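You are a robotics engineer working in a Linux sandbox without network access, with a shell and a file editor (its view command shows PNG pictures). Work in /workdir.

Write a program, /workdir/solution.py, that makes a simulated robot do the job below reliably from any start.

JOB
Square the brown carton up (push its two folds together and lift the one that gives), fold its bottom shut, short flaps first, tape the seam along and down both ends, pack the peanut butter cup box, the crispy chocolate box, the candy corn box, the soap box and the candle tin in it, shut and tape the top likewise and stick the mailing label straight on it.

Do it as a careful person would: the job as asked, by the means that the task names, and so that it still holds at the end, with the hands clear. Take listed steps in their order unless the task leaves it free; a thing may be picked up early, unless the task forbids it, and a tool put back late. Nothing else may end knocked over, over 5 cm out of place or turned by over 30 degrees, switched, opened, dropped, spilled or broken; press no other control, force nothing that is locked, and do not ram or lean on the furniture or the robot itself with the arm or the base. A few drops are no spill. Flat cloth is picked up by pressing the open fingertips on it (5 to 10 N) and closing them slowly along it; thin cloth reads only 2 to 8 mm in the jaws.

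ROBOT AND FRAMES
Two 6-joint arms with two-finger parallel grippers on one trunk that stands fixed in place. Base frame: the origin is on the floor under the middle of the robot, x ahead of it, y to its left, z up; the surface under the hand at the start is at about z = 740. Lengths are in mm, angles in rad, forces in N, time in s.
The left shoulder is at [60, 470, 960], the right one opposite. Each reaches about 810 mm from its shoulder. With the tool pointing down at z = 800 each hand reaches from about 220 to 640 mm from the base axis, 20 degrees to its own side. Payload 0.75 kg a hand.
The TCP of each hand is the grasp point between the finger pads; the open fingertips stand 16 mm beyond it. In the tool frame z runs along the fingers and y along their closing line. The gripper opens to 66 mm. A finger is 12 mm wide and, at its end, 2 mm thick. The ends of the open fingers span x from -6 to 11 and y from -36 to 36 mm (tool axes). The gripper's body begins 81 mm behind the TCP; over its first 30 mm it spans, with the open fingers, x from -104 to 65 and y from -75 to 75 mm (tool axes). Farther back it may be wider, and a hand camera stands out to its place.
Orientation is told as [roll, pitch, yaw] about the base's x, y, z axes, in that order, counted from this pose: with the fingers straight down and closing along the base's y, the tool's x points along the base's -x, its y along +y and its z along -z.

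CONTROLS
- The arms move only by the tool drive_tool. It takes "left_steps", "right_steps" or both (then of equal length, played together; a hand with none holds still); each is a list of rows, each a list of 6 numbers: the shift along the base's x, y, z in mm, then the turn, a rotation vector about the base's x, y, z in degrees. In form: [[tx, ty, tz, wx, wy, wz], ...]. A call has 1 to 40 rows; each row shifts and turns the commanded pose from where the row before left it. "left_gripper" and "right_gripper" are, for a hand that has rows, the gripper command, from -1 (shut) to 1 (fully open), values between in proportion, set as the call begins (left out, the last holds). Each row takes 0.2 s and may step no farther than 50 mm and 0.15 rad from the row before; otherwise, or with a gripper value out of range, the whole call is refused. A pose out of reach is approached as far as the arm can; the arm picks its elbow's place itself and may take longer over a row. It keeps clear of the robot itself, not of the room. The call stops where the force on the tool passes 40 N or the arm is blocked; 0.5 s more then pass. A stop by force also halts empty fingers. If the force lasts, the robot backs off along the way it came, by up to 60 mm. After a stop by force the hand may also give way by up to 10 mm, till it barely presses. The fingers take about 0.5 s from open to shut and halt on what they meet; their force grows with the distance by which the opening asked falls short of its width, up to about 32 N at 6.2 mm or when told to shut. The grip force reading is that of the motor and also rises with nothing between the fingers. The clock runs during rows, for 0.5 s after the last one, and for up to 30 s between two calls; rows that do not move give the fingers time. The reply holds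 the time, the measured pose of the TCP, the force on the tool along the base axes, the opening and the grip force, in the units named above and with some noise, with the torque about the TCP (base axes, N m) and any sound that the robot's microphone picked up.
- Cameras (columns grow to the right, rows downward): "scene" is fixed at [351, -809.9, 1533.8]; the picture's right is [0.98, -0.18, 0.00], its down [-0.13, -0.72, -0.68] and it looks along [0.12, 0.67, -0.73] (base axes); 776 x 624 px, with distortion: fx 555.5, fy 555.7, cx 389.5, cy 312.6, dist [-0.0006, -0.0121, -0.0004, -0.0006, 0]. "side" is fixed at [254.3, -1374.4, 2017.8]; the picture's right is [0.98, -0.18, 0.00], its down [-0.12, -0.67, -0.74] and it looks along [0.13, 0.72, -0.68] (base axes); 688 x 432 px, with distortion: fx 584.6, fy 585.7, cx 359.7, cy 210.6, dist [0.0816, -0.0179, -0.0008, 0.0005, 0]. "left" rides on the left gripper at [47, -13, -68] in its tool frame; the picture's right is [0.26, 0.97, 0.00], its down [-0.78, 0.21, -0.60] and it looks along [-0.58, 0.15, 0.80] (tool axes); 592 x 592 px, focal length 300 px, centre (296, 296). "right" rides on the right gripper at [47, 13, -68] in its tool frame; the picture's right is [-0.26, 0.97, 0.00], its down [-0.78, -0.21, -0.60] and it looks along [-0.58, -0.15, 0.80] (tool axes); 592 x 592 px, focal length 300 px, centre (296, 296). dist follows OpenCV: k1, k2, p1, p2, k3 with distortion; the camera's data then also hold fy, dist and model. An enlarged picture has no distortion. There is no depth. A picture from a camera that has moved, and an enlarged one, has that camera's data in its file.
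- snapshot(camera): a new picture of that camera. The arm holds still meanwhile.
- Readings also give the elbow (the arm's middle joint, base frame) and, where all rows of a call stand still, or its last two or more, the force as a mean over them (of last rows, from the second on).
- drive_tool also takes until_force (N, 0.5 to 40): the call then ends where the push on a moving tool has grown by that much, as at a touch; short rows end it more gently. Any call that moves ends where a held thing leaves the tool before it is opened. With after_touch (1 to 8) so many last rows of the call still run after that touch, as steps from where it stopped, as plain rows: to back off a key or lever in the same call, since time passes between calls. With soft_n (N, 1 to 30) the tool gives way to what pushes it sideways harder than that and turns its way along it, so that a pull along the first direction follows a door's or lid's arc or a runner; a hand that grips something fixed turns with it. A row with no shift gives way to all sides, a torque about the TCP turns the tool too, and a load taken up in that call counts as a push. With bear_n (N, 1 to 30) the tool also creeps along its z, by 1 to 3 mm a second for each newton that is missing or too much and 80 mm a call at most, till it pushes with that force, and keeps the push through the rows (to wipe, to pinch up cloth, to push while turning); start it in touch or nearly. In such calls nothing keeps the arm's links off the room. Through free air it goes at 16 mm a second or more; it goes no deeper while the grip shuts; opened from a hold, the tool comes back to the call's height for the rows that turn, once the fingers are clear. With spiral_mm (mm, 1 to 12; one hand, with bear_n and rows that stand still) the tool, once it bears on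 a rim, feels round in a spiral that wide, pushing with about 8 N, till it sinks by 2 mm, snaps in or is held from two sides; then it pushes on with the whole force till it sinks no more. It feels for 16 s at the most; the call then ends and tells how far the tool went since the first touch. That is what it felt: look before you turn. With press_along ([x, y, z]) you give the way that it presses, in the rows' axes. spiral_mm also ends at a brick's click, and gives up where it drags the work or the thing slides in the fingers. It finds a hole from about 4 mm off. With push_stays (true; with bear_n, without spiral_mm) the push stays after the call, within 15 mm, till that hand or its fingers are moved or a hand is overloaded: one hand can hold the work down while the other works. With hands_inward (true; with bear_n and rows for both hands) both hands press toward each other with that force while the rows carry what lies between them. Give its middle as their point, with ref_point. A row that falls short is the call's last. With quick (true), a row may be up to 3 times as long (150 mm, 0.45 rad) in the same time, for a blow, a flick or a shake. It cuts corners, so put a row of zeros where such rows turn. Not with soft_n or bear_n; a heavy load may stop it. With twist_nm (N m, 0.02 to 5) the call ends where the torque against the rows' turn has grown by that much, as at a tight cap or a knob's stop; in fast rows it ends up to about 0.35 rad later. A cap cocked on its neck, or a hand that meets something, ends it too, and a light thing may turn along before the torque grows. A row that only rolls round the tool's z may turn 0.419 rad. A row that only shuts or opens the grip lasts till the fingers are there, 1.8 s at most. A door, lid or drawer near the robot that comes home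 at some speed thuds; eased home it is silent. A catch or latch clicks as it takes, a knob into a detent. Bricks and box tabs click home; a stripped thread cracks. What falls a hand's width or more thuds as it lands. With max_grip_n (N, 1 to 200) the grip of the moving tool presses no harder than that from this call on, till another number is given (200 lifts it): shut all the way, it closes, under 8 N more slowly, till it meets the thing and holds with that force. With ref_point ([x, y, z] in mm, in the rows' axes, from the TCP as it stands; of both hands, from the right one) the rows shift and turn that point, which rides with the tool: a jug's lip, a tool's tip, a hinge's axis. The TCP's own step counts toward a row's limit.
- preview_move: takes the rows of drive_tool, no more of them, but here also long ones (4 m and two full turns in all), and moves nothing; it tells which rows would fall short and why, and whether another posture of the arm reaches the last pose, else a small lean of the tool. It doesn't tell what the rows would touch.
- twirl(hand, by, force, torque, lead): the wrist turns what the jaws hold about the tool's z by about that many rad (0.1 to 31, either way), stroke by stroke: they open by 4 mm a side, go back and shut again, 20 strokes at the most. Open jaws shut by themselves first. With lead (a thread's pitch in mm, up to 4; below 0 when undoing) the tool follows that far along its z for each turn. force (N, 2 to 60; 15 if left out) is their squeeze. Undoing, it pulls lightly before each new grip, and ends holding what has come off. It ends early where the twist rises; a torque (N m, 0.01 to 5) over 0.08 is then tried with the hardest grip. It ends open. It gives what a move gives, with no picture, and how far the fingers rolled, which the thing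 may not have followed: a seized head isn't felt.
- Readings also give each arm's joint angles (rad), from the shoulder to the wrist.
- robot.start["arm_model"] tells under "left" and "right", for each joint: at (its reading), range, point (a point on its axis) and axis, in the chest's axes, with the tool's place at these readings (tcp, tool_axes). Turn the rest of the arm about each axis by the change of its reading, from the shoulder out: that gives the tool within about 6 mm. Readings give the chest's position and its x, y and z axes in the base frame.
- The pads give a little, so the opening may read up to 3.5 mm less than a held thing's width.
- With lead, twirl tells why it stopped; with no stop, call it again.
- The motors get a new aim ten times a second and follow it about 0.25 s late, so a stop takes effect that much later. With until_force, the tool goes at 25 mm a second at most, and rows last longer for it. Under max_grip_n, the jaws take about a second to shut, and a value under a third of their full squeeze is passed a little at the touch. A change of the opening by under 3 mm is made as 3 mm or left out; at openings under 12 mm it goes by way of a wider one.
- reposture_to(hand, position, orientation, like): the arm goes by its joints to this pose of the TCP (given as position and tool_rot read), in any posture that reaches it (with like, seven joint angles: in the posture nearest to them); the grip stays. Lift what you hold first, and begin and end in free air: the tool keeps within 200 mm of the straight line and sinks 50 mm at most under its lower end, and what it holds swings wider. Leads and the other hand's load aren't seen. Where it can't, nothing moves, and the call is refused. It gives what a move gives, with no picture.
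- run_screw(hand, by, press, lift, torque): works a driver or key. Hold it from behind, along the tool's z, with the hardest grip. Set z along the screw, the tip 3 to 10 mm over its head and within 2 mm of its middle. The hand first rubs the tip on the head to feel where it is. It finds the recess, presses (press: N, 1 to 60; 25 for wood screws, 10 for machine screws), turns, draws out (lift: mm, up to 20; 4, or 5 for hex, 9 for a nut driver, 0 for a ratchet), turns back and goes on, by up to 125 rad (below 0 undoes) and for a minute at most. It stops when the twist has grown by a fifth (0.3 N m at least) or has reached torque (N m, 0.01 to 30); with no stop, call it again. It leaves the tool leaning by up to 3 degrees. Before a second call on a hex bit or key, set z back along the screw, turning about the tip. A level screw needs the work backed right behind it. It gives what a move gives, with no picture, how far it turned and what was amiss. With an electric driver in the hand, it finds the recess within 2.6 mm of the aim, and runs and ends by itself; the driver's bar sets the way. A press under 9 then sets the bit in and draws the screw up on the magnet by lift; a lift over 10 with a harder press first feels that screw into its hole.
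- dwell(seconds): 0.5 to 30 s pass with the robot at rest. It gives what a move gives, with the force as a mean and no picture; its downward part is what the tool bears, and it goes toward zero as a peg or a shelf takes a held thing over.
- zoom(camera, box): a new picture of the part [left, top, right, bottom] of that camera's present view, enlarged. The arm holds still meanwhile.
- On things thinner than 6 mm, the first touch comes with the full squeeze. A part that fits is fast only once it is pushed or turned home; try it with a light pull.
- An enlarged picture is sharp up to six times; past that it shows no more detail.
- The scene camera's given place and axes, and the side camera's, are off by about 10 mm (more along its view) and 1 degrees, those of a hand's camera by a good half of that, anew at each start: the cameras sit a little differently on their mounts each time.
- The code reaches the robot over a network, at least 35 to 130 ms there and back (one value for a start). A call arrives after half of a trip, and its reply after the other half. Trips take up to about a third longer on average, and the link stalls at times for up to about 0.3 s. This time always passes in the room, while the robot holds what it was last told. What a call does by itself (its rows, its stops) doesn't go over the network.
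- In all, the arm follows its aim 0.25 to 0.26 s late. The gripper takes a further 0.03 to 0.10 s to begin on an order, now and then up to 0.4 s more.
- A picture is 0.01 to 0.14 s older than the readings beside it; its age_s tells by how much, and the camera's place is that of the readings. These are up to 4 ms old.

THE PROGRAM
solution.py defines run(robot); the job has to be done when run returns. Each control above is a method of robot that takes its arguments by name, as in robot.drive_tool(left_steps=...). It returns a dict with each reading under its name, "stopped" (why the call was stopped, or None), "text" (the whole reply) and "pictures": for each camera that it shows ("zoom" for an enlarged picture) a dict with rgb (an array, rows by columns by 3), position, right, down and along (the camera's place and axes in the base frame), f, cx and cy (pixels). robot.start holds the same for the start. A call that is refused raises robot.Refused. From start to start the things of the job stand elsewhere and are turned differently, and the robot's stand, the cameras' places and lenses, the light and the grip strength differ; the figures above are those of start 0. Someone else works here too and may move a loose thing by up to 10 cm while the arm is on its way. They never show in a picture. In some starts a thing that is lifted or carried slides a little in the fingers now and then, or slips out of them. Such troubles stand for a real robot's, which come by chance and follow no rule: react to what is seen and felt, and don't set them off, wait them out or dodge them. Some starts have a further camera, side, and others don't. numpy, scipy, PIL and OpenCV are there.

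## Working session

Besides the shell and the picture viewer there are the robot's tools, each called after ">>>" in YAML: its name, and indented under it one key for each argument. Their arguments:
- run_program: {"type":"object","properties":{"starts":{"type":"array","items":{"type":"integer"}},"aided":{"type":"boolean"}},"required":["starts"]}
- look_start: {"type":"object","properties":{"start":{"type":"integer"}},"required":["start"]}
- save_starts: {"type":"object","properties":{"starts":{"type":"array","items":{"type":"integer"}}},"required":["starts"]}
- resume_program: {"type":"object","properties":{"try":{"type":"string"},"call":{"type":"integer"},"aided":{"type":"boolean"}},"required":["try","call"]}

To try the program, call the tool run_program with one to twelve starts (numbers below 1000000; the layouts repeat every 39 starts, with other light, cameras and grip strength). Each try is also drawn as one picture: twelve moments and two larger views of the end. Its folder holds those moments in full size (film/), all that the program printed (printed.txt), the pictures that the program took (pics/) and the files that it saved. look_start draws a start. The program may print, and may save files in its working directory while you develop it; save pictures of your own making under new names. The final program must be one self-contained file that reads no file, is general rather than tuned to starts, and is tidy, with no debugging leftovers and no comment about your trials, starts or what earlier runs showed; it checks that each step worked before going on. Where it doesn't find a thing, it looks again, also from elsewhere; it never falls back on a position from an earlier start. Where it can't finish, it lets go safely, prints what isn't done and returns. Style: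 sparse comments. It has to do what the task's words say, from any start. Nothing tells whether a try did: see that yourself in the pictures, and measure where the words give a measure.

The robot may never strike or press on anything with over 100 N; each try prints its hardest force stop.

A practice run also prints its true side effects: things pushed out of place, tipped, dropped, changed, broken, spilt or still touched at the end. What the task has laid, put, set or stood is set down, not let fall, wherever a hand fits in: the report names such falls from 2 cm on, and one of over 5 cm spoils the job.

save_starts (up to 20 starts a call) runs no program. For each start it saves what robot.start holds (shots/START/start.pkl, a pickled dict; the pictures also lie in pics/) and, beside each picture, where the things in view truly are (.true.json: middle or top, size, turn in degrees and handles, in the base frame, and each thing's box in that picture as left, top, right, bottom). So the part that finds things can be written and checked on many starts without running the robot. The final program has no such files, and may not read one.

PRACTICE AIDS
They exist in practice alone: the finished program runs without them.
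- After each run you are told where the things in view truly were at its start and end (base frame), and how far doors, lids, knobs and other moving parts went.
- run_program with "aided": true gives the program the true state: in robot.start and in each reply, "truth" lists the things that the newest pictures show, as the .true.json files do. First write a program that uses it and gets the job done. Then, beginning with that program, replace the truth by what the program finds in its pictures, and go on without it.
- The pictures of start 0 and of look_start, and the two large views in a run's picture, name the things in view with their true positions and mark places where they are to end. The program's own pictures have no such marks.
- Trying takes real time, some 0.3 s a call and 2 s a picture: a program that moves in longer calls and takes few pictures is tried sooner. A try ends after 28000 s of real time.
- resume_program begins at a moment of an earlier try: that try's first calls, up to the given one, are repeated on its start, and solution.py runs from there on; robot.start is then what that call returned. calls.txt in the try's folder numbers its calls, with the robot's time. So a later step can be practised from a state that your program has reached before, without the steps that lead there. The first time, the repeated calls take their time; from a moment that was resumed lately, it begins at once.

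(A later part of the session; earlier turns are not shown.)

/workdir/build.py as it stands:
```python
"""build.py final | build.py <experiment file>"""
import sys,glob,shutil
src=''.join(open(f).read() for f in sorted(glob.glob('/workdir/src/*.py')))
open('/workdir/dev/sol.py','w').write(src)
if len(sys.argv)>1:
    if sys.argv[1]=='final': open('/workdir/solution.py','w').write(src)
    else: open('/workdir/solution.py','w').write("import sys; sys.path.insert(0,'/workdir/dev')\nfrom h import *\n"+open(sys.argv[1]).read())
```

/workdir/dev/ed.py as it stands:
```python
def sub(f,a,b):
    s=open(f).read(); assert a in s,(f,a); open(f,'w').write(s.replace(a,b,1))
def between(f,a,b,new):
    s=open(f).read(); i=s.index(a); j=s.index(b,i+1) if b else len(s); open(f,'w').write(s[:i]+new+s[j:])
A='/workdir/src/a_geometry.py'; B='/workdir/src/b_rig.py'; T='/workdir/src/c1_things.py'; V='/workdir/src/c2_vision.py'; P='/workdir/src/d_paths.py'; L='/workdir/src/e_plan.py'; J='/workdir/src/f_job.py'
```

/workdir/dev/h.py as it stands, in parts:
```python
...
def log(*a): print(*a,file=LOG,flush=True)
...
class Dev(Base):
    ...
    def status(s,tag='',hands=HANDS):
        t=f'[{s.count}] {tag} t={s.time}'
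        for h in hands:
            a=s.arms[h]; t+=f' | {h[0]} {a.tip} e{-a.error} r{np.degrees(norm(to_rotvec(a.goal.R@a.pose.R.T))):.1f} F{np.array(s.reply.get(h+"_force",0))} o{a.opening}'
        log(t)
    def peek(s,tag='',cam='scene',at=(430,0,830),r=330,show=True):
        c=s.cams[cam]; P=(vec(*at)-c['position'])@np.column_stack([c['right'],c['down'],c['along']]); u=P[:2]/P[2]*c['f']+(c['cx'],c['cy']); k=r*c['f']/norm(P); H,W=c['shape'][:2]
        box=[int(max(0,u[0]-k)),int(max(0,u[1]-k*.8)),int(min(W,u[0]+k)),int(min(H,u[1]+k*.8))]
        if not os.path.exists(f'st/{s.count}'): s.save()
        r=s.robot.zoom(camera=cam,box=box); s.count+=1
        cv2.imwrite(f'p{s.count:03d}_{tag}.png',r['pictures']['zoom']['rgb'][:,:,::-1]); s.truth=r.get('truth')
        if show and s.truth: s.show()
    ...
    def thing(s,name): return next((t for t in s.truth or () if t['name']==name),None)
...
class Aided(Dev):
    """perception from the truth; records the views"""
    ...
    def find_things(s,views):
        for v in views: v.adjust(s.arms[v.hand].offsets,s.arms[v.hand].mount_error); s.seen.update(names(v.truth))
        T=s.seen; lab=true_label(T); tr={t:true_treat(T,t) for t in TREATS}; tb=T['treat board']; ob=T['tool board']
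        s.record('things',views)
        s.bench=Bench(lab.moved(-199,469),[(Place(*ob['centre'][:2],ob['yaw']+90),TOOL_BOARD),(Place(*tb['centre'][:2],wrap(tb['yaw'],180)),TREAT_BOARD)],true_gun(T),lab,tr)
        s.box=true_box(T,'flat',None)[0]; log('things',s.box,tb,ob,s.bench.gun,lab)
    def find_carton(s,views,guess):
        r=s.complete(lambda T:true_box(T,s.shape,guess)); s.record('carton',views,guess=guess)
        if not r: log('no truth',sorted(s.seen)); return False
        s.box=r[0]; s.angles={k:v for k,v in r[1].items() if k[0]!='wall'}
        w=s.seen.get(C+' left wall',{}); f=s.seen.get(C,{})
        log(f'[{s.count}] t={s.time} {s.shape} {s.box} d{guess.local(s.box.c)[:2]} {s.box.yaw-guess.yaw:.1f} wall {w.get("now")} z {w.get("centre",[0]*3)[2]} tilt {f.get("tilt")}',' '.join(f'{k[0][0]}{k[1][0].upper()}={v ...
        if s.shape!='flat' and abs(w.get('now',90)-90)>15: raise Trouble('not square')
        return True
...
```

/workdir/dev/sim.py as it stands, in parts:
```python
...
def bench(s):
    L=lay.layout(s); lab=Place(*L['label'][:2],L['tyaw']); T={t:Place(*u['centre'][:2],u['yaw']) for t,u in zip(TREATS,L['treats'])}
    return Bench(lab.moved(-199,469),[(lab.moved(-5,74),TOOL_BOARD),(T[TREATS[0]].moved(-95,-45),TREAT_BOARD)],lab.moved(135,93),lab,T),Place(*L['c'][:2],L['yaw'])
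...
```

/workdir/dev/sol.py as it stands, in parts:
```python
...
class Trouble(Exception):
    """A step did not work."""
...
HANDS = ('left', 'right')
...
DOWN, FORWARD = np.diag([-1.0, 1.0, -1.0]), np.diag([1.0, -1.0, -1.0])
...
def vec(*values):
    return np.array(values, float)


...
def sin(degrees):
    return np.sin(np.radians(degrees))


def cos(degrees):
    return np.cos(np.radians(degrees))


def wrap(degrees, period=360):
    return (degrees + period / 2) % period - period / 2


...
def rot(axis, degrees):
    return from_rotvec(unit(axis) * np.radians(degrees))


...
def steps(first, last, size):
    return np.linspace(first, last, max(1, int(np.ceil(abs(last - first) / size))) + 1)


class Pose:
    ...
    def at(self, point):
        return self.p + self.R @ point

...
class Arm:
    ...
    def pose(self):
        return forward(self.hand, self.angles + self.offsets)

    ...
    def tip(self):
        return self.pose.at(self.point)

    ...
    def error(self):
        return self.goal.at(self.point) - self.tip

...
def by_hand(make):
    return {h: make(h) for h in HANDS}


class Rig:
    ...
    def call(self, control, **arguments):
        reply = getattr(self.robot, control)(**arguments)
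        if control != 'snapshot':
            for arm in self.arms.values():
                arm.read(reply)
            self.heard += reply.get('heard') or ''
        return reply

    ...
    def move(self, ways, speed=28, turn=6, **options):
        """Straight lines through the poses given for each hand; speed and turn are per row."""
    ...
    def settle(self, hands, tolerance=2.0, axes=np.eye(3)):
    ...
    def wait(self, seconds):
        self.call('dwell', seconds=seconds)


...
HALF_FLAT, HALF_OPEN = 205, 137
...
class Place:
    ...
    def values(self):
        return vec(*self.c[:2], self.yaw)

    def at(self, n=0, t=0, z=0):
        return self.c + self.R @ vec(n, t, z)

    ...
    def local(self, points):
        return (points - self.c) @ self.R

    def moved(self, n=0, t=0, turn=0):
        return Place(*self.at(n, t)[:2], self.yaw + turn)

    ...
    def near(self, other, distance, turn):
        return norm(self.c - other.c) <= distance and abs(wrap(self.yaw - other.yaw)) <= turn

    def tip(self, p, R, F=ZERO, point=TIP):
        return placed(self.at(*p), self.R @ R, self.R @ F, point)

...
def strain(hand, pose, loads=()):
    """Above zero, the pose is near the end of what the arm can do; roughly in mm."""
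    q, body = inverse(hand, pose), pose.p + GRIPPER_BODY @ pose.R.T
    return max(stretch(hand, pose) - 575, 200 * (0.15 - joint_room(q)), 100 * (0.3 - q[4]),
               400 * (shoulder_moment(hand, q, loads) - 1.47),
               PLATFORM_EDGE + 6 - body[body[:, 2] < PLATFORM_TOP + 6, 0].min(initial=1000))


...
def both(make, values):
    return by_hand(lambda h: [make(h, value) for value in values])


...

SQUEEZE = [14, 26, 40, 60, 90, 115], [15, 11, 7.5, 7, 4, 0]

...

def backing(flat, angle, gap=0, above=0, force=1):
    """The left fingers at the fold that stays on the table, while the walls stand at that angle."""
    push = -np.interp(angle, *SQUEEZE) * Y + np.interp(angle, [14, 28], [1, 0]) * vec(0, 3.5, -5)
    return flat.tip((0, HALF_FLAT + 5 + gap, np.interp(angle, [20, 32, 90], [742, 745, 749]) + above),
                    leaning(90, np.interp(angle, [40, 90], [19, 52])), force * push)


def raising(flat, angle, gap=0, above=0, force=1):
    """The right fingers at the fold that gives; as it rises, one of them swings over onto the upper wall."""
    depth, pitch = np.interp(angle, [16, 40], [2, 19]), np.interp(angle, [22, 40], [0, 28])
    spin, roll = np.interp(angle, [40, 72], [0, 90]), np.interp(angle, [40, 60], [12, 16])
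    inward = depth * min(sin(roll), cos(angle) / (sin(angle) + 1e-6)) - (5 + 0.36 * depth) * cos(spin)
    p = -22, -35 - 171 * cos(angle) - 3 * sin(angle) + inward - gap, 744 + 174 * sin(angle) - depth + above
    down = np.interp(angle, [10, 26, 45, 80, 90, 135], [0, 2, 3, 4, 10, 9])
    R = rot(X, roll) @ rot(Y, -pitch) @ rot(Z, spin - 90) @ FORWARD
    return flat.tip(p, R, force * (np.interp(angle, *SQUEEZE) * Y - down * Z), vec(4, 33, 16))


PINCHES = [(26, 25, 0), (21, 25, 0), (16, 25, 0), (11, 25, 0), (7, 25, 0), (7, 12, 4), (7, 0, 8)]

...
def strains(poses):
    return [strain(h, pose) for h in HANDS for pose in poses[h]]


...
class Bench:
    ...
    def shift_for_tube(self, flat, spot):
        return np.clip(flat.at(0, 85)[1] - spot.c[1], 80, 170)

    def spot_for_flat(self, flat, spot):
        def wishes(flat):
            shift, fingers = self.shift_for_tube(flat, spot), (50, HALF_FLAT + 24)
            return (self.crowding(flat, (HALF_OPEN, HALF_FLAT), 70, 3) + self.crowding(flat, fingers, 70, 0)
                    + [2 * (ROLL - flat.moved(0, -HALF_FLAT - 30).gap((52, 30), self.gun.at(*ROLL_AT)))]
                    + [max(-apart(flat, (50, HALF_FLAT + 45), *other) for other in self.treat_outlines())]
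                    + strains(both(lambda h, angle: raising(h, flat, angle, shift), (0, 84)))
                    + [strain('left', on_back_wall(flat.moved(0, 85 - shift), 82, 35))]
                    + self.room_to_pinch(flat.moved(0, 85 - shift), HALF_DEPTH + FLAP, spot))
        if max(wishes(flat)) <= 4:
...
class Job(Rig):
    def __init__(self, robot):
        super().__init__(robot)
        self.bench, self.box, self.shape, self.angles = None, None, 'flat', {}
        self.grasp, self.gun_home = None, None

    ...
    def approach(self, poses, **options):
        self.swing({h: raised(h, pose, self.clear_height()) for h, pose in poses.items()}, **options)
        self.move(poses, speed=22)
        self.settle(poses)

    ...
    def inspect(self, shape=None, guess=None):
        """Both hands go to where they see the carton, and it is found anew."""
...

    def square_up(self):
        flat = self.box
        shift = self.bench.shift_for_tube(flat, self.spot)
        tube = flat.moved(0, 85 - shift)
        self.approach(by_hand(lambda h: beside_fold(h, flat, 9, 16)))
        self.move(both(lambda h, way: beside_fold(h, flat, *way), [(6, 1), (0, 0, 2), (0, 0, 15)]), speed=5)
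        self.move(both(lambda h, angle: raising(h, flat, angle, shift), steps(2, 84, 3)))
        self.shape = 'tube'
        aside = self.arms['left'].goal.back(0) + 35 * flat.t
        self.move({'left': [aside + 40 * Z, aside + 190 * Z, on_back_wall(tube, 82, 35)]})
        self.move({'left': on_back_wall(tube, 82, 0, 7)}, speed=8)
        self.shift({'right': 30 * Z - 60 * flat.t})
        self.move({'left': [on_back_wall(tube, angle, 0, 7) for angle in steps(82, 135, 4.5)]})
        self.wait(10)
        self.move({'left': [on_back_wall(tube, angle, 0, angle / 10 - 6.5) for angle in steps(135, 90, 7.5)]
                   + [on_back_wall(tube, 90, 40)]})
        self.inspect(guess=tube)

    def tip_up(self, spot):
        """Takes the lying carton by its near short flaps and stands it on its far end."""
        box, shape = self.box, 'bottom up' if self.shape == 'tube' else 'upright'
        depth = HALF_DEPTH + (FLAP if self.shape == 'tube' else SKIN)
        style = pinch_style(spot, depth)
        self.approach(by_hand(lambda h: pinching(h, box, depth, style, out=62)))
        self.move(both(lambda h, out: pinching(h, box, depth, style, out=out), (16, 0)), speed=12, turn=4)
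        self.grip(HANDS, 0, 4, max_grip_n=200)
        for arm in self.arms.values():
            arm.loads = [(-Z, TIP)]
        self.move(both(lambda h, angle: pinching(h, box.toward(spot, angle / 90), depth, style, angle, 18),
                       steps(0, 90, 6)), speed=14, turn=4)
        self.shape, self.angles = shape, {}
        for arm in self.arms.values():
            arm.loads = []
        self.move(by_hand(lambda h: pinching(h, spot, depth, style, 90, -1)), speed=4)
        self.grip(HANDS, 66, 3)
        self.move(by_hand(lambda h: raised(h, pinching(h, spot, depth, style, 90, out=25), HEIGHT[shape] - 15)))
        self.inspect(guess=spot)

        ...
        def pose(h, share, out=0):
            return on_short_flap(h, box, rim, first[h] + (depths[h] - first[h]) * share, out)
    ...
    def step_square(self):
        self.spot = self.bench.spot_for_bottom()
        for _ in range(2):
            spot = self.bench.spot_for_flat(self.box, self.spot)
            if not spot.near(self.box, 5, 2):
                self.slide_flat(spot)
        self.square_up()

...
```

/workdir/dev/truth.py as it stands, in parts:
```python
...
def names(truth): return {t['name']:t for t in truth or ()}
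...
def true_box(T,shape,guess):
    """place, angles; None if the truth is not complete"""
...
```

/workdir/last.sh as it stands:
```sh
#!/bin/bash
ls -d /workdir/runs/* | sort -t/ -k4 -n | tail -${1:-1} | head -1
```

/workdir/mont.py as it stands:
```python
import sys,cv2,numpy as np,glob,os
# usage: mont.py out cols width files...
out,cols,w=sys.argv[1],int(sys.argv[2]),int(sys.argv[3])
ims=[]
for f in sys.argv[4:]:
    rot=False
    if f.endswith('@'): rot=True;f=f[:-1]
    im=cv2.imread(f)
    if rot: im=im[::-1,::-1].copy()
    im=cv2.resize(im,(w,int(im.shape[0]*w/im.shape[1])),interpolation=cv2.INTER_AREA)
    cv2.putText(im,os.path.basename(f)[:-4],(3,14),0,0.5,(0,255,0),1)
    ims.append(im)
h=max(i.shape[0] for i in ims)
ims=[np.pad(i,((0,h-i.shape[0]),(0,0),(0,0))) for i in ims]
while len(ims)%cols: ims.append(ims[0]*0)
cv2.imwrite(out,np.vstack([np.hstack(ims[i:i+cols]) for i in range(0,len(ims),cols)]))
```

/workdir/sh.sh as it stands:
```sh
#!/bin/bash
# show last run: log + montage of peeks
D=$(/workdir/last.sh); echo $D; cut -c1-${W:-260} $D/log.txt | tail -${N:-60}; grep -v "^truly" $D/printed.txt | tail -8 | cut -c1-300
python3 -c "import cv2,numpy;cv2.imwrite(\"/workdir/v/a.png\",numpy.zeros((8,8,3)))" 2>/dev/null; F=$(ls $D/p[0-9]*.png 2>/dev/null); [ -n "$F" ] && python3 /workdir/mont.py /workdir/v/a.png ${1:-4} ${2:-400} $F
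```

>>> resume_program:
  try: "072_start16"
  call: 35
  aided: true

```text
start 16: the program ran to its end; ended at 380 s after 260 calls; force stops 0; side effects: none; picture: runs/079_start16/film.png
truly, at the start (base frame, mm): brown carton middle [439.0, 75.0, 742.0], turned -90.0 degrees; peanut butter cup box middle [611.0, 437.0, 760.0], turned -6.0 degrees; brown carton inside top [394.0, 75.0, 828.0], turned -90.0 degrees; crispy chocolate box middle [601.0, 345.0, 759.0], turned -4.0 degrees; candy corn box middle [477.0, 452.0, 761.0], turned -9.0 degrees; soap box middle [472.0, 359.0, 761.0], turned -6.0 degrees; candle tin middle [384.0, 408.0, 764.0], turned -96.0 degrees; mailing label middle [464.0, -469.0, 821.0], turned -90.0 degrees; brown carton back bottom flap middle [345.0, -95.0, 752.0], turned to 0.0 degrees (shut 90.0, open 0.0); brown carton front bottom flap middle [345.0, 75.0, 742.0], turned to 0.0 degrees (shut 90.0, open 0.0); brown carton left bottom flap middle [349.0, 110.0, 749.0], turned to 0.0 degrees (shut 90.0, open 0.0); brown carton back wall middle [439.0, -95.0, 752.0], turned to 178.0 degrees (shut 90.0, open 0.0); brown carton right bottom flap middle [349.0, -130.0, 745.0], turned to -0.0 degrees (shut 90.0, open 0.0); brown carton left wall middle [439.0, 110.0, 749.0], turned to 2.0 degrees (shut 90.0, open 0.0); brown carton right wall middle [439.0, -130.0, 745.0], turned to 2.0 degrees (shut 90.0, open 0.0); brown carton back top flap middle [533.0, -95.0, 752.0], turned to 0.0 degrees (shut 90.0, open 0.0)
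truly, at the end (base frame, mm): brown carton middle [440.0, 107.0, 742.0], turned -88.0 degrees; peanut butter cup box middle [611.0, 437.0, 760.0], turned -6.0 degrees; brown carton inside top [396.0, 106.0, 828.0], turned -88.0 degrees; crispy chocolate box middle [601.0, 345.0, 759.0], turned -4.0 degrees; candy corn box middle [477.0, 452.0, 761.0], turned -9.0 degrees; soap box middle [472.0, 359.0, 761.0], turned -6.0 degrees; candle tin middle [384.0, 408.0, 764.0], turned -96.0 degrees; mailing label middle [464.0, -469.0, 821.0], turned -90.0 degrees; brown carton left wall middle [439.0, 142.0, 749.0], turned to 2.0 degrees (shut 90.0, open 0.0); brown carton right wall middle [447.0, -98.0, 745.0], turned to 2.0 degrees (shut 90.0, open 0.0); black tape gun middle [458.0, -326.0, 775.0], turned 0.0 degrees; brown carton left bottom flap middle [349.0, 139.0, 749.0], turned to 0.0 degrees (shut 90.0, open 0.0); brown carton left top flap middle [529.0, 145.0, 749.0], turned to -0.3 degrees (shut 90.0, open 0.0); brown carton right top flap middle [536.0, -95.0, 745.0], turned to 0.4 degrees (shut 90.0, open 0.0); brown carton right bottom flap middle [357.0, -101.0, 745.0], turned to 0.0 degrees (shut 90.0, open 0.0); brown carton back wall middle [445.0, -63.0, 752.0], turned to 178.0 degrees (shut 90.0, open 0.0)
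truly, parts that move: brown carton back bottom flap turns from 90 (shut) to 0 (open) degrees: 0 at the start, 0 to 0 on the way, 0 at the end; brown carton front bottom flap turns from 90 (shut) to 0 (open) degrees: 0 at the start, 0 to 0.1 on the way, 0.1 at the end; brown carton left bottom flap turns from 90 (shut) to 0 (open) degrees: 0 at the start, 0 to 0 on the way, 0 at the end; brown carton back wall turns from 90 (shut) to 0 (open) degrees: 178 at the start, 173.1 to 178 on the way, 178 at the end; brown carton right bottom flap turns from 90 (shut) to 0 (open) degrees: -0 at the start, -0 to 0.1 on the way, 0 at the end; brown carton left wall turns from 90 (shut) to 0 (open) degrees: 2 at the start, 2 to 6.9 on the way, 2 at the end; brown carton right wall turns from 90 (shut) to 0 (open) degrees: 2 at the start, 2 to 6.9 on the way, 2 at the end; brown carton back top flap turns from 90 (shut) to 0 (open) degrees: 0 at the start, 0 to 0 on the way, 0 at the end
```

```bash
cd /workdir && W=230 ./sh.sh 4 400
```

```text
/workdir/runs/079_start16
9 12 19 [(2.0, 2), (2.0, 2)] [207.4 742.6] [-204.   741.7] [ 0.2 -2.2  0.2] [-1.  -1.9  0.5] rest (2.0, 0) (427.0, -2.0) turned 0.0
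9 12 24 [(2.0, 2), (2.0, 2)] [205.3 744.8] [-205.  742.] [-2.7 -0.4 -1.6] [-1.9 -0.9  0.3] rest (2.0, 0) (428.0, -2.0) turned 0.0
9 12 29 [(2.0, 2), (2.0, 2)] [205.5 745.4] [-204.3  742.9] [-3.8 -0.9 -0.5] [-1.5 -1.  -0.4] rest (2.0, 0) (432.5, -1.0) turned 1.0
9 12 36 [(2.0, 2), (2.0, 2)] [206.4 745.3] [-203.6  743.3] [-1.6 -1.6  0.5] [-1.4 -2.4 -1.3] rest (2.0, 0) (430.5, 0.0) turned 1.0
9 17 19 [(2.0, 3), (2.0, 3)] [207.7 745.1] [-203.1  743.9] [-3.7 -3.6 -1.6] [-3.5 -3.4 -1.3] rest (2.0, 0) (427.0, 0.0) turned 0.0
9 17 24 [(2.0, 2), (2.0, 2)] [207.3 744. ] [-202.5  743. ] [-0.5 -2.7  1. ] [-2.2 -3.1 -1. ] rest (2.0, 0) (429.0, 0.0) turned 0.0
9 17 29 [(2.0, 2), (2.0, 2)] [207.9 743.8] [-202.6  743.5] [-1.5 -3.4  0.9] [-0.7 -3.5 -0.7] rest (2.0, 0) (427.0, 3.0) turned 0.0
9 17 36 [(2.0, 2), (2.0, 2)] [207.9 745.4] [-200.9  742.8] [-0.  -3.3  0.7] [-1.2 -4.4 -0.4] rest (2.0, 0) (428.0, 5.0) turned 0.0
9 21 19 [(6.5, 0), (6.7, 0)] [207.8 742.6] [-202.3  744.4] [-1.5 -2.8  0.7] [-0.4 -3.5 -1.7] rest (2.0, 0) (429.0, 5.0) turned 0.0
9 21 24 [(2.0, 2), (2.0, 2)] [206.9 745.2] [-203.9  743.8] [-2.  -2.  -0.9] [-1.4 -2.4 -0.6] rest (2.0, 0) (431.0, 7.0) turned 0.0
9 21 29 [(2.0, 3), (2.0, 3)] [205.2 745.7] [-203.5  743.2] [-2.1 -1.  -0.8] [-2.6 -2.3 -0.4] rest (2.0, 0) (430.0, 7.0) turned 0.0
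9 21 36 [(2.0, 2), (2.0, 2)] [204.8 745.5] [-203.5  743.3] [-0.8  0.4  0.2] [-3.  -2.1 -0. ] rest (2.0, 0) (428.0, 7.0) turned 0.0
14 12 19 [(2.0, 2), (2.0, 2)] [206.  745.3] [-204.2  742.8] [-3.4 -1.6 -2. ] [-3.7 -2.4 -2.3] rest (2.0, 0) (431.0, 8.0) turned 0.0
14 12 24 [(2.0, 2), (2.0, 2)] [206.2 745.3] [-203.6  743.2] [-1.8 -1.9 -1.2] [-3.1 -2.8 -2.3] rest (2.0, 0) (435.5, 10.0) turned 1.0
14 12 29 [(2.0, 2), (2.0, 2)] [206.3 746.3] [-203.3  742.5] [-1.  -1.6 -0.8] [-2.5 -3.7 -2.4] rest (2.0, 0) (441.0, 11.1) turned 2.0
14 12 36 [(2.0, 2), (2.0, 2)] [206.9 745.5] [-202.8  742.6] [-3.  -2.   0.4] [-2.9 -3.7 -2.5] rest (2.0, 0) (444.4, 14.1) turned 3.0
14 17 19 [(2.0, 2), (2.0, 2)] [207.  745.5] [-202.8  742.9] [-3.3 -3.3 -1.7] [-0.9 -3.2 -0.1] rest (2.0, 0) (444.4, 16.1) turned 3.0
14 17 24 [(2.0, 2), (2.0, 2)] [206.6 745.3] [-203.   742.8] [-2.3 -2.3 -1.4] [-0.9 -3.1 -0.3] rest (2.0, 0) (442.0, 19.1) turned 2.0
14 17 29 [(2.0, 2), (2.0, 2)] [206.6 744.4] [-203.7  742.5] [-1.8 -2.4  0.1] [ 0.8 -3.   0. ] rest (2.0, 0) (442.0, 20.1) turned 2.0
14 17 36 [(2.0, 2), (2.0, 2)] [206.5 745.3] [-202.4  742.7] [-0.8 -1.4  0.4] [-1.6 -3.3 -0.4] rest (2.0, 0) (441.0, 21.1) turned 2.0
14 21 19 [(2.0, 3), (2.0, 3)] [207.7 742.3] [-202.2  743. ] [-0.4 -2.7  0.9] [-1.2 -3.3 -0.5] rest (2.0, 0) (441.0, 22.1) turned 2.0
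14 21 24 [(2.0, 3), (2.0, 3)] [206.5 745.6] [-202.5  743.9] [-2.7 -1.9 -2. ] [-3.6 -4.3 -3.1] rest (2.0, 0) (438.5, 22.0) turned 1.0
14 21 29 [(6.7, 0), (6.9, 0)] [206.  745.1] [-203.  745.] [-0.5 -1.9 -0.2] [-1.4 -3.9 -1.8] rest (2.0, 0) (444.0, 22.1) turned 2.0
14 21 36 [(2.0, 2), (2.0, 2)] [206.5 745.3] [-202.2  742.7] [-0.  -2.   0.9] [ 0.9 -3.4  1. ] rest (2.0, 0) (443.0, 22.1) turned 2.0
```

```bash
cd /workdir
cat > exp/e3.py <<'E'
def run(robot):
    b=Aided(robot,'072_start16',35); self=b; home=self.box
    def wall():
        t=b.thing(C+' left wall') or b.thing(C+' right wall'); f=b.thing(C); return (t and t['now'], f and f['tilt'])
    PL=vec(4,-2,16); PR=vec(4,-33,16)
    def left(flat,z,gap,above,F):
        return flat.tip((0,HALF_FLAT+gap,z+above),rot(X,-30)@DOWN,vec(0,-F*.8,-min(F,4)*(z<743)),PL)
    def right(flat,z,gap,above,F):
        return flat.tip((0,-HALF_FLAT-gap,z+above),rot(X,12)@DOWN,F*Y,PR)
    first=True
    for zl in (742,745):
        for zr in (747,749,751,753,749,751):
            flat=self.box
            def P(gap,ab,F,lift=0,dx=0):
                f=flat.moved(dx); return {'left':left(f,zl,gap,ab,F),'right':right(f,zr,gap,ab+lift,F)}
            if first: self.approach(P(8,16,0),left_gripper=-1); first=False
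            self.move(P(8,12,0)); self.move(P(5,1,0),speed=4); self.settle(HANDS,1.2)
            self.move(P(0,0,4),speed=3); z=[flat.local(b.arms[h].pose.at(p))[1:].round(1) for h,p in zip(HANDS,(PL,PR))]
            out=[]
            self.move(P(0,0,4,14),speed=4); out.append(wall())
            for F in (7,10,13,16):
                if out[-1][0] and out[-1][0]>3.5 or max(abs(a.error[1]) for a in b.arms.values())>12: break
                self.move(P(0,0,F,14)); out.append(wall())
            e=[b.arms[h].error.round(1) for h in HANDS]
            self.move(P(0,0,4,1,np.clip(home.c[0]-flat.c[0],-8,8)),speed=4); self.move(P(0,0,0),speed=5); self.move(P(8,12,0))
            b.truth=None; b.call('snapshot',camera='scene'); r=true_box(names(b.truth),'flat',None); self.box=r[0] if r else flat
            log(zl,zr,out,*z,*e,'rest',wall(),self.box)
            if not self.box.near(home,45,8): return
E
python3 build.py exp/e3.py
```

```text
(no output)
```

>>> resume_program:
  try: "072_start16"
  call: 35
  aided: true

```text
start 16: the program ran to its end; ended at 196 s after 143 calls; force stops 0; side effects: none; picture: runs/080_start16/film.png
truly, at the start (base frame, mm): brown carton middle [439.0, 75.0, 742.0], turned -90.0 degrees; peanut butter cup box middle [611.0, 437.0, 760.0], turned -6.0 degrees; brown carton inside top [394.0, 75.0, 828.0], turned -90.0 degrees; crispy chocolate box middle [601.0, 345.0, 759.0], turned -4.0 degrees; candy corn box middle [477.0, 452.0, 761.0], turned -9.0 degrees; soap box middle [472.0, 359.0, 761.0], turned -6.0 degrees; candle tin middle [384.0, 408.0, 764.0], turned -96.0 degrees; mailing label middle [464.0, -469.0, 821.0], turned -90.0 degrees; brown carton back bottom flap middle [345.0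, -95.0, 752.0], turned to 0.0 degrees (shut 90.0, open 0.0); brown carton front bottom flap middle [345.0, 75.0, 742.0], turned to 0.0 degrees (shut 90.0, open 0.0); brown carton left bottom flap middle [349.0, 110.0, 749.0], turned to 0.0 degrees (shut 90.0, open 0.0); brown carton back wall middle [439.0, -95.0, 752.0], turned to 178.0 degrees (shut 90.0, open 0.0); brown carton right bottom flap middle [349.0, -130.0, 745.0], turned to -0.0 degrees (shut 90.0, open 0.0); brown carton left wall middle [439.0, 110.0, 749.0], turned to 2.0 degrees (shut 90.0, open 0.0); brown carton right wall middle [439.0, -130.0, 745.0], turned to 2.0 degrees (shut 90.0, open 0.0); brown carton back top flap middle [533.0, -95.0, 752.0], turned to 0.0 degrees (shut 90.0, open 0.0)
truly, at the end (base frame, mm): brown carton middle [422.0, 41.0, 742.0], turned -86.0 degrees; peanut butter cup box middle [611.0, 437.0, 760.0], turned -6.0 degrees; brown carton inside top [378.0, 38.0, 828.0], turned -86.0 degrees; crispy chocolate box middle [601.0, 345.0, 759.0], turned -4.0 degrees; candy corn box middle [477.0, 452.0, 761.0], turned -9.0 degrees; soap box middle [472.0, 359.0, 761.0], turned -6.0 degrees; candle tin middle [384.0, 408.0, 764.0], turned -96.0 degrees; mailing label middle [464.0, -469.0, 821.0], turned -90.0 degrees; brown carton right wall middle [438.0, -163.0, 745.0], turned to 2.0 degrees (shut 90.0, open 0.0); brown carton back wall middle [436.0, -128.0, 752.0], turned to 178.0 degrees (shut 90.0, open 0.0); brown carton left wall middle [420.0, 76.0, 749.0], turned to 2.0 degrees (shut 90.0, open 0.0); brown carton right top flap middle [528.0, -156.0, 745.0], turned to -0.0 degrees (shut 90.0, open 0.0); black tape gun middle [462.0, -342.0, 775.0], turned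 0.0 degrees; brown carton right bottom flap middle [349.0, -170.0, 745.0], turned to 0.3 degrees (shut 90.0, open 0.0); brown carton back top flap middle [529.0, -121.0, 752.0], turned to 0.0 degrees (shut 90.0, open 0.0); brown carton left top flap middle [509.0, 83.0, 749.0], turned to 0.0 degrees (shut 90.0, open 0.0)
truly, parts that move: brown carton back bottom flap turns from 90 (shut) to 0 (open) degrees: 0 at the start, 0 to 0 on the way, 0 at the end; brown carton front bottom flap turns from 90 (shut) to 0 (open) degrees: 0 at the start, 0 to 0.1 on the way, 0.1 at the end; brown carton left bottom flap turns from 90 (shut) to 0 (open) degrees: 0 at the start, 0 to 0 on the way, 0 at the end; brown carton back wall turns from 90 (shut) to 0 (open) degrees: 178 at the start, 172.8 to 178 on the way, 178 at the end; brown carton right bottom flap turns from 90 (shut) to 0 (open) degrees: -0 at the start, -0.1 to 0.3 on the way, 0.3 at the end; brown carton left wall turns from 90 (shut) to 0 (open) degrees: 2 at the start, 2 to 7.2 on the way, 2 at the end; brown carton right wall turns from 90 (shut) to 0 (open) degrees: 2 at the start, 2 to 7.2 on the way, 2 at the end; brown carton back top flap turns from 90 (shut) to 0 (open) degrees: 0 at the start, 0 to 0 on the way, 0 at the end
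```

```bash
cd /workdir && W=230 ./sh.sh 4 400
```

```text
/workdir/runs/080_start16
742 747 [(2.0, 2), (2.0, 2), (6.8, 0)] [204.1 741.1] [-201.9  748. ] [2.4 1.2 1.7] [ 0.6 -3.  -0.9] rest (2.0, 0) (429.0, -3.0) turned 0.0
742 749 [(2.0, 2), (2.0, 2), (2.0, 2), (7.2, 0)] [204.9 741. ] [-202.   749.8] [-0.3  0.5  1.1] [-1.2 -4.4 -2.3] rest (2.0, 0) (428.0, -3.0) turned 0.0
742 751 [(2.0, 0)] [198.1 741.2] [-191.6  752.6] [7.6 6.9 0.8] [  5.2 -12.2  -1.8] rest (2.0, 0) (428.0, -10.9) turned 2.0
742 753 [(2.0, 0)] [198.5 741.6] [-190.1  754.4] [5.7 6.7 0.4] [  4.8 -13.5  -2.6] rest (2.0, 0) (427.0, -16.9) turned 2.0
742 749 [(2.0, 2), (2.0, 2), (2.0, 2), (7.0, 0)] [206.3 741.1] [-200.6  749.6] [ 1.6 -0.2  1.1] [ 0.5 -5.1 -1.2] rest (2.0, 0) (429.0, -16.9) turned 2.0
742 751 [(2.0, 0), (2.0, 0)] [199.5 740.6] [-191.7  752.3] [ 8.2 14.   0.7] [  9.9 -22.5  -4.9] rest (2.0, 0) (427.9, -32.8) turned 4.0
745 747 [(2.0, 0), (2.0, 0)] [196.5 749.4] [-197.8  746.2] [ 6.7 15.  -4.3] [ 11.  -15.   -0.6] rest (2.0, 0) (428.9, -27.8) turned 4.0
745 749 [(2.0, 2), (2.0, 2), (2.0, 2), (2.0, 2), (2.0, 2)] [203.2 746.9] [-202.7  749.7] [-3.9  3.1 -2.4] [-2.  -2.  -1.6] rest (2.0, 0) (430.9, -27.8) turned 4.0
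745 751 [(2.0, 0)] [197.3 748.2] [-192.6  752.3] [ 3.5  7.9 -3.2] [  7.2 -13.6  -1.4] rest (2.0, 0) (430.4, -32.7) turned 5.0
745 753 [(2.0, 0)] [199.2 745. ] [-189.9  755.5] [ 6.1  7.2 -0.2] [  4.  -15.1  -3.2] rest (2.0, 0) (430.4, -39.7) turned 5.0
745 749 [(2.0, 1), (2.0, 2), (6.8, 0)] [205.  745.6] [-201.1  748.7] [-1.1  1.   0.7] [ 1.  -4.3 -0.8] rest (2.0, 0) (428.4, -39.7) turned 5.0
745 751 [(2.0, 0)] [200.8 745.1] [-191.4  751.6] [ 2.6  4.9 -0.4] [  6.5 -13.8  -1.8] rest (2.0, 0) (427.9, -43.8) turned 4.0
```

```bash
cd /workdir
python3 - <<'E'
import sys; sys.path.insert(0,'dev')
from ed import *
sub(P,"SQUEEZE = [14, 26, 40, 60, 90, 115], [15, 11, 7.5, 7, 4, 0]","SQUEEZE = [10, 20, 40, 60, 90, 115], [16, 11, 8, 7, 4.5, 1]")
between(P,'def backing','PINCHES =','''def backing(flat, angle, gap=0, above=0, force=1):
    """The shut left fingers at the fold that stays on the table, while the walls stand at that angle."""
    push = -np.interp(angle, *SQUEEZE) * Y + np.interp(angle, [14, 28], [1, 0]) * vec(0, 2.5, -4)
    return flat.tip((0, HALF_FLAT + 3 * sin(angle) + gap, np.interp(angle, [20, 32, 90], [742, 744, 749]) + above),
                    rot(X, -np.interp(angle, [40, 85], [30, 46])) @ DOWN, force * push, vec(4, -2, 16))


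def raising(flat, angle, gap=0, above=0, force=1):
    """One right fingertip in the hinge of the fold that gives, the other one over the upper wall."""
    p = 4, -36 - 170 * cos(angle) - gap, 741.5 + 170 * sin(angle) + above
    down = np.interp(angle, [10, 26, 45, 80, 90, 135], [0, 1.5, 3.5, 5, 10, 9])
    R = rot(X, 9) @ rot(Y, -np.interp(angle, [25, 70], [0, 28])) @ DOWN
    return flat.tip(p, R, force * (np.interp(angle, *SQUEEZE) * Y - down * Z), vec(8, -33, 16))


''')
sub(P,"p = 4, -36","p = -4, -36")
E
cat > exp/e3.py <<'E'
def run(robot):
    b=Aided(robot,'072_start16',35); self=b
    flat=self.box; shift=82; tube=flat.moved(0,85-shift)
    def pose(h,angle,*a):
        return (backing if h=='left' else raising)(flat.moved(0,-np.interp(angle,[28,76],[0,shift])),angle,*a)
    self.approach(by_hand(lambda h: pose(h,2,9,14,0)),left_gripper=-1)
    self.move(by_hand(lambda h: pose(h,2,6,0,0)),speed=4); self.settle(HANDS,1.2)
    self.move(by_hand(lambda h: pose(h,2,0,0,.3)),speed=3); b.status('touch')
    self.move(by_hand(lambda h: pose(h,2))); b.status('pushed'); b.tr()
    A=[2,22,45,70,90]
    for a0,a1 in zip(A,A[1:]):
        self.move(both(pose, steps(a0, a1, 3 if a0>2 else 2))); b.status(str(a1)); b.peek(str(a1))
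    self.move({'left':[pose('left',90,25,10,0),pose('left',90,90,90,0),pose('left',90,150,190,0)]}); b.status('left up'); b.peek('up')
    for a0,a1 in ((90,112),(112,138)):
        self.move({'right': [pose('right',a) for a in steps(a0,a1,4)]}); b.status(str(a1)); b.peek(str(a1))
    self.wait(10)
    self.move({'right': [pose('right',a,0,0,(a-90)/60) for a in steps(135,90,7.5)]+[pose('right',90,10,50,0)]}); b.peek('end')
E
python3 build.py exp/e3.py
```

```text
(no output)
```

>>> resume_program:
  try: "072_start16"
  call: 35
  aided: true

```text
start 16: the program ran to its end; ended at 89 s after 25 calls; force stops 0; side effects: none; picture: runs/081_start16/film.png
truly, at the start (base frame, mm): brown carton middle [439.0, 75.0, 742.0], turned -90.0 degrees; peanut butter cup box middle [611.0, 437.0, 760.0], turned -6.0 degrees; brown carton inside top [394.0, 75.0, 828.0], turned -90.0 degrees; crispy chocolate box middle [601.0, 345.0, 759.0], turned -4.0 degrees; candy corn box middle [477.0, 452.0, 761.0], turned -9.0 degrees; soap box middle [472.0, 359.0, 761.0], turned -6.0 degrees; candle tin middle [384.0, 408.0, 764.0], turned -96.0 degrees; mailing label middle [464.0, -469.0, 821.0], turned -90.0 degrees; brown carton back bottom flap middle [345.0, -95.0, 752.0], turned to 0.0 degrees (shut 90.0, open 0.0); brown carton front bottom flap middle [345.0, 75.0, 742.0], turned to 0.0 degrees (shut 90.0, open 0.0); brown carton left bottom flap middle [349.0, 110.0, 749.0], turned to 0.0 degrees (shut 90.0, open 0.0); brown carton back wall middle [439.0, -95.0, 752.0], turned to 178.0 degrees (shut 90.0, open 0.0); brown carton right bottom flap middle [349.0, -130.0, 745.0], turned to -0.0 degrees (shut 90.0, open 0.0); brown carton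 left wall middle [439.0, 110.0, 749.0], turned to 2.0 degrees (shut 90.0, open 0.0); brown carton right wall middle [439.0, -130.0, 745.0], turned to 2.0 degrees (shut 90.0, open 0.0); brown carton back top flap middle [533.0, -95.0, 752.0], turned to 0.0 degrees (shut 90.0, open 0.0)
truly, at the end (base frame, mm): brown carton middle [420.0, -18.0, 742.0], turned -88.0 degrees; peanut butter cup box middle [611.0, 437.0, 760.0], turned -6.0 degrees; brown carton inside top [376.0, -20.0, 828.0], turned -88.0 degrees; crispy chocolate box middle [601.0, 345.0, 759.0], turned -4.0 degrees; candy corn box middle [477.0, 452.0, 761.0], turned -9.0 degrees; soap box middle [472.0, 359.0, 761.0], turned -6.0 degrees; candle tin middle [384.0, 408.0, 764.0], turned -96.0 degrees; mailing label middle [464.0, -469.0, 821.0], turned -90.0 degrees; brown carton back wall middle [420.0, -8.0, 915.0], turned to 86.4 degrees (shut 90.0, open 0.0); brown carton back bottom flap middle [326.0, -11.0, 915.0], turned to 0.0 degrees (shut 90.0, open 0.0); brown carton back top flap middle [514.0, -4.0, 915.0], turned to 0.0 degrees (shut 90.0, open 0.0); brown carton right wall middle [425.0, -135.0, 829.0], turned to 93.6 degrees (shut 90.0, open 0.0); brown carton right bottom flap middle [335.0, -138.0, 828.0], turned to 0.0 degrees (shut 90.0, open 0.0); brown carton right top flap middle [515.0, -131.0, 828.0], turned to -0.0 degrees (shut 90.0, open 0.0); brown carton left wall middle [415.0, 109.0, 828.0], turned to 93.6 degrees (shut 90.0, open 0.0); brown carton left top flap middle [505.0, 113.0, 828.0], turned to -0.0 degrees (shut 90.0, open 0.0)
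truly, parts that move: brown carton back bottom flap turns from 90 (shut) to 0 (open) degrees: 0 at the start, 0 to 0 on the way, 0 at the end; brown carton front bottom flap turns from 90 (shut) to 0 (open) degrees: 0 at the start, 0 to 0.1 on the way, 0.1 at the end; brown carton left bottom flap turns from 90 (shut) to 0 (open) degrees: 0 at the start, 0 to 0 on the way, 0 at the end; brown carton back wall turns from 90 (shut) to 0 (open) degrees: 178 at the start, 45 to 178 on the way, 86.4 at the end; brown carton right bottom flap turns from 90 (shut) to 0 (open) degrees: -0 at the start, -0 to -0 on the way, 0 at the end; brown carton left wall turns from 90 (shut) to 0 (open) degrees: 2 at the start, 2 to 135 on the way, 93.6 at the end; brown carton right wall turns from 90 (shut) to 0 (open) degrees: 2 at the start, 2 to 135 on the way, 93.6 at the end; brown carton back top flap turns from 90 (shut) to 0 (open) degrees: 0 at the start, 0 to 0 on the way, 0 at the end
```

```bash
cd /workdir && W=190 ./sh.sh 4 400
```

```text
/workdir/runs/081_start16
[41] touch t=55.3 | l [423.8 202.6 740.3] e[-1.2 -1.2 -0.7] r0.4 F[-4.   8.2  3.1] o0.0 | r [ 422.9 -173.3  753.7] e[-2.1  3.   1.1] r0.4 F[-5.3 -9.4  3.1] o66.0
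[42] pushed t=57.0 | l [424.7 202.5 739.8] e[-0.3 -1.3 -1.2] r0.2 F[-3.  22.2  5.6] o0.0 | r [ 423.7 -172.2  754.3] e[-1.3  4.1  1.7] r0.7 F[ -6.1 -25.6   3.3] o66.0
      C [426.0, 82.0, 742.0] y-90.0 t0, back B=0, back T=0, back wall=178, left T=0, left wall=2, right B=0, right T=-0, right wall=2
[44] 22 t=60.0 | l [424.7 202.  739.8] e[-0.3 -2.9 -1.6] r0.4 F[-2.5 13.2  4.3] o0.0 | r [ 425.7 -160.9  812.8] e[0.7 3.1 2.5] r0.7 F[ -0.2 -12.4  -0.4] o66.0
      C [427.0, 81.0, 742.0] y-90.0 t0, back B=0, back wall=157, left B=0, left T=0, left wall=23, right B=0, right T=-0, right wall=23
[46] 45 t=62.6 | l [424.3 175.1 742.3] e[-0.7 -1.7 -1.7] r0.2 F[-3.  10.6  0.2] o0.0 | r [ 423.1 -150.7  869.1] e[-1.8  5.1  1.4] r1.1 F[ 2.8 -3.9  5. ] o66.0
      C [426.0, 53.0, 743.0] y-90.0 t1, back B=0, back wall=134, left B=0, left T=0, left wall=46, right B=0, right T=-0, right wall=46
[48] 70 t=65.4 | l [422.3 132.2 743.9] e[-2.7 -2.4 -2.1] r0.6 F[-3.5  7.9  0.7] o0.0 | r [ 419.8 -125.6  912.5] e[-4.7 11.   4.3] r2.0 F[ 1.9 -1.5  7.4] o66.0
      C [423.0, 9.0, 744.0] y-90.0 t1, back B=0, back T=0, back wall=106, left B=0, left T=0, left wall=74, right B=0, right wall=74
[50] 90 t=67.8 | l [420.7 121.3 745.7] e[-4.3 -3.  -1.8] r0.5 F[1.  0.9 0.6] o0.0 | r [417.5 -82.5 919.7] e[-7.1  6.2  1.2] r1.6 F[-1.6 -3.7  5.9] o66.0
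      C [421.0, -1.0, 745.0] y-90.0 t2, back B=0, back T=0, back wall=87, left B=0, left T=0, left wall=93, right B=0, right wall=93
[52] left up t=70.9 | l [424.7 274.3 935.8] e[-0.3 -0.1 -1.8] r0.3 F[-0.1  0.3 -1.8] o0.0 | r [417.5 -82.7 919.4] e[-7.   6.   0.9] r1.5 F[ 0.1 -3.6  6. ] o66.0
      C [419.0, 0.0, 742.0] y-89.0 t0, back B=0, back T=0, back wall=89, left T=0, left wall=91, right B=0, right T=-0, right wall=91
[54] 112 t=73.2 | l [424.3 274.5 936.4] e[-0.7  0.1 -1.1] r0.2 F[-0.2 -0.4 -2.3] o0.0 | r [416.3 -18.8 906. ] e[-8.3  6.2 -0.2] r1.4 F[-1.5 -2.5  5.7] o65.5
      C [419.0, 0.0, 742.0] y-89.0 t0, back B=0, back T=0, back wall=67, left T=0, left wall=113, right B=0, right T=-0, right wall=113
[56] 138 t=75.8 | l [425.3 275.  937.6] e[0.3 0.6 0. ] r0.4 F[ 0.7 -0.2 -1.2] o0.0 | r [422.   38.7 870.1] e[-2.5  1.1  7.8] r0.9 F[-5.6 -9.5 13.8] o66.0
      C [425.0, 3.0, 742.0] y-88.0 t0, back B=0, back T=0, back wall=45, front B=0, left wall=135, right B=0, right T=-0, right wall=135
      C [420.0, -18.0, 742.0] y-88.0 t0, back B=0, back T=0, back wall=86, left T=-0, left wall=94, right B=0, right T=-0, right wall=94
```

View /workdir/v/a.png

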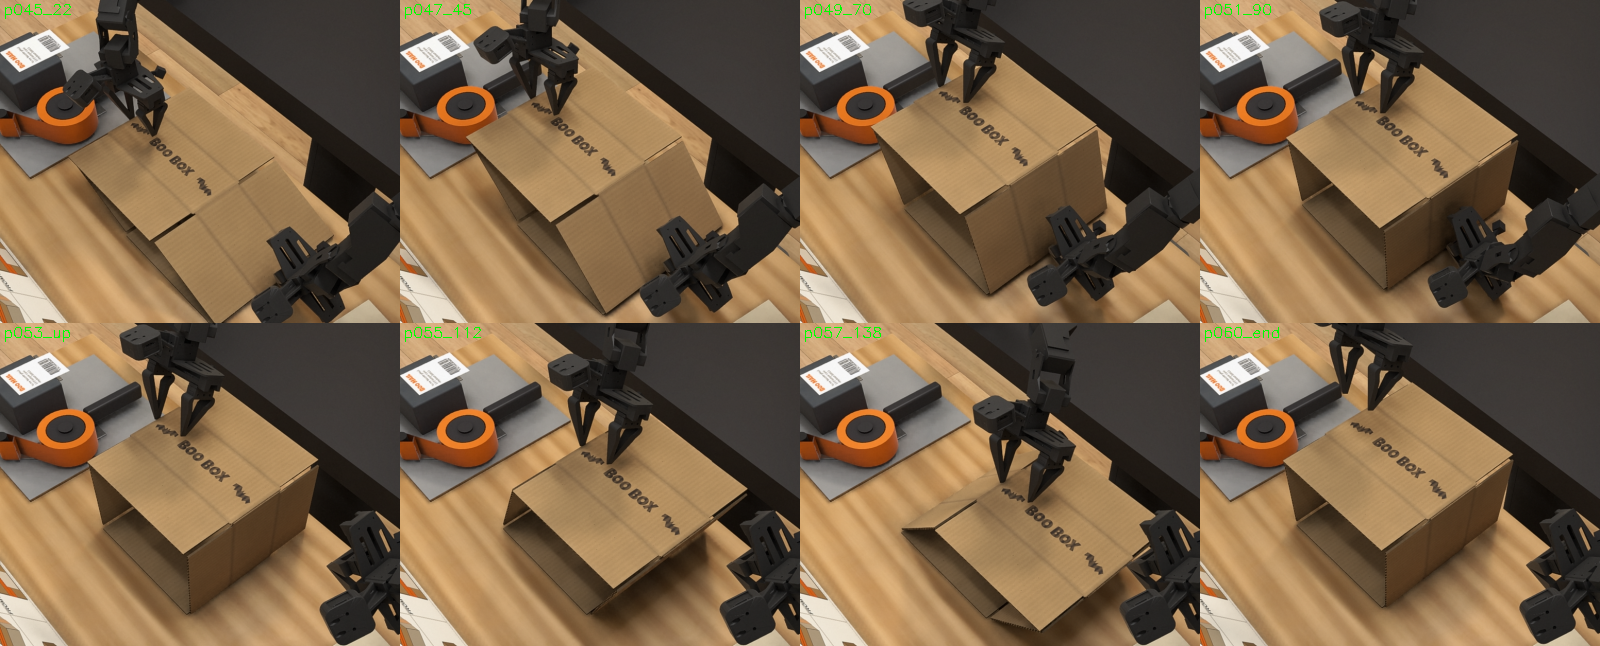

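```bash
cd /workdir
python3 - <<'E'
import sys; sys.path.insert(0,'dev')
from ed import *
between(J,'    def square_up','    def tip_up','''    def square_up(self, height):
        """Pushes the folds together, lifts the right one, and shears the walls past square so that they stay."""
        first, flat = self.slant, self.box.moved(0, 85 * cos(self.slant) - 85)
        shift = self.bench.shift_for_tube(flat, self.spot) * (first < 60)
        left, right = self.arms.values()

        def pose(h, angle, gap=0, above=0, force=1):
            place = flat.moved(0, -np.interp(angle, [max(first, 28), max(first, 76) + 1], [0, shift]))
            if h == 'left':
                return backing(place, angle, gap, above, force)
            return raising(place, angle, gap, above + (height if first < 8 else -4), force)
        self.approach(by_hand(lambda h: pose(h, first, 9, 14, 0)), left_gripper=-1, right_gripper=1)
        self.move(by_hand(lambda h: pose(h, first, 6, 0, 0)), speed=4)
        self.settle(HANDS if first < 8 else (), 1.2)
        self.move(by_hand(lambda h: pose(h, first, force=0.3)), speed=3)
        if abs((left.error - right.error) @ flat.t) > 13:
            raise Trouble('a finger has slipped over its fold')
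        self.move(by_hand(lambda h: pose(h, first)))
        if first < 8:
            before = (left.error - right.error) @ flat.t
            self.move(both(pose, steps(first, 22, 2)))
            if not -4.5 < (left.error - right.error) @ flat.t - before < 12:
                self.move(both(lambda h, angle: pose(h, angle, force=0.3), steps(22, first, 3)))
                raise Trouble('the fold does not give')
        self.shape = 'tube'
        self.move(both(pose, steps(max(first, 22), 90, 3)))
        self.move({'left': [pose('left', 90, *way, 0) for way in ((25, 10), (90, 90), (150, 190))]})
        self.move({'right': [pose('right', angle) for angle in steps(90, 137, 4)]})
        self.wait(8)
        self.move({'right': [pose('right', angle, force=angle / 50 - 1.8) for angle in steps(135, 93, 7)]
                   + [pose('right', 93, 10, 50, 0)]})
        self.inspect(guess=flat.moved(0, 85 - shift))

''')
sub(J,"        self.square_up()","        self.square_up(0)")
sub(J,"self.grasp, self.gun_home = None, None","self.slant, self.grasp, self.gun_home = 2, None, None")
sub(L,"""                    + strains(both(lambda h, angle: raising(h, flat, angle, shift), (0, 84)))
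                    + [strain('left', on_back_wall(flat.moved(0, 85 - shift), 82, 35))]
""","""                    + [strain('left', backing(flat, 2)), strain('left', backing(flat.moved(0, -shift), 90))]
                    + [strain('right', raising(flat, 2)), strain('right', raising(flat.moved(0, -shift), 137))]
""")
sub('dev/h.py',"        w=s.seen.get(C+' left wall',{}); f=s.seen.get(C,{})","        w=s.seen.get(C+' left wall',{}); f=s.seen.get(C,{}); s.slant=w.get('now',s.slant)")
sub('dev/h.py',"wrap(tb['yaw'],180)","tb['yaw']+90")
E
cat > exp/full.py <<'E'
def run(robot):
    b=Aided(robot,'072_start16',35); b.slant=2
    b.bench.boards[1]=(b.bench.boards[1][0].moved(turn=90),b.bench.boards[1][1]); log(b.bench.boards)
    b.steps(1,5)
E
python3 build.py exp/full.py
```

```text
(no output)
```

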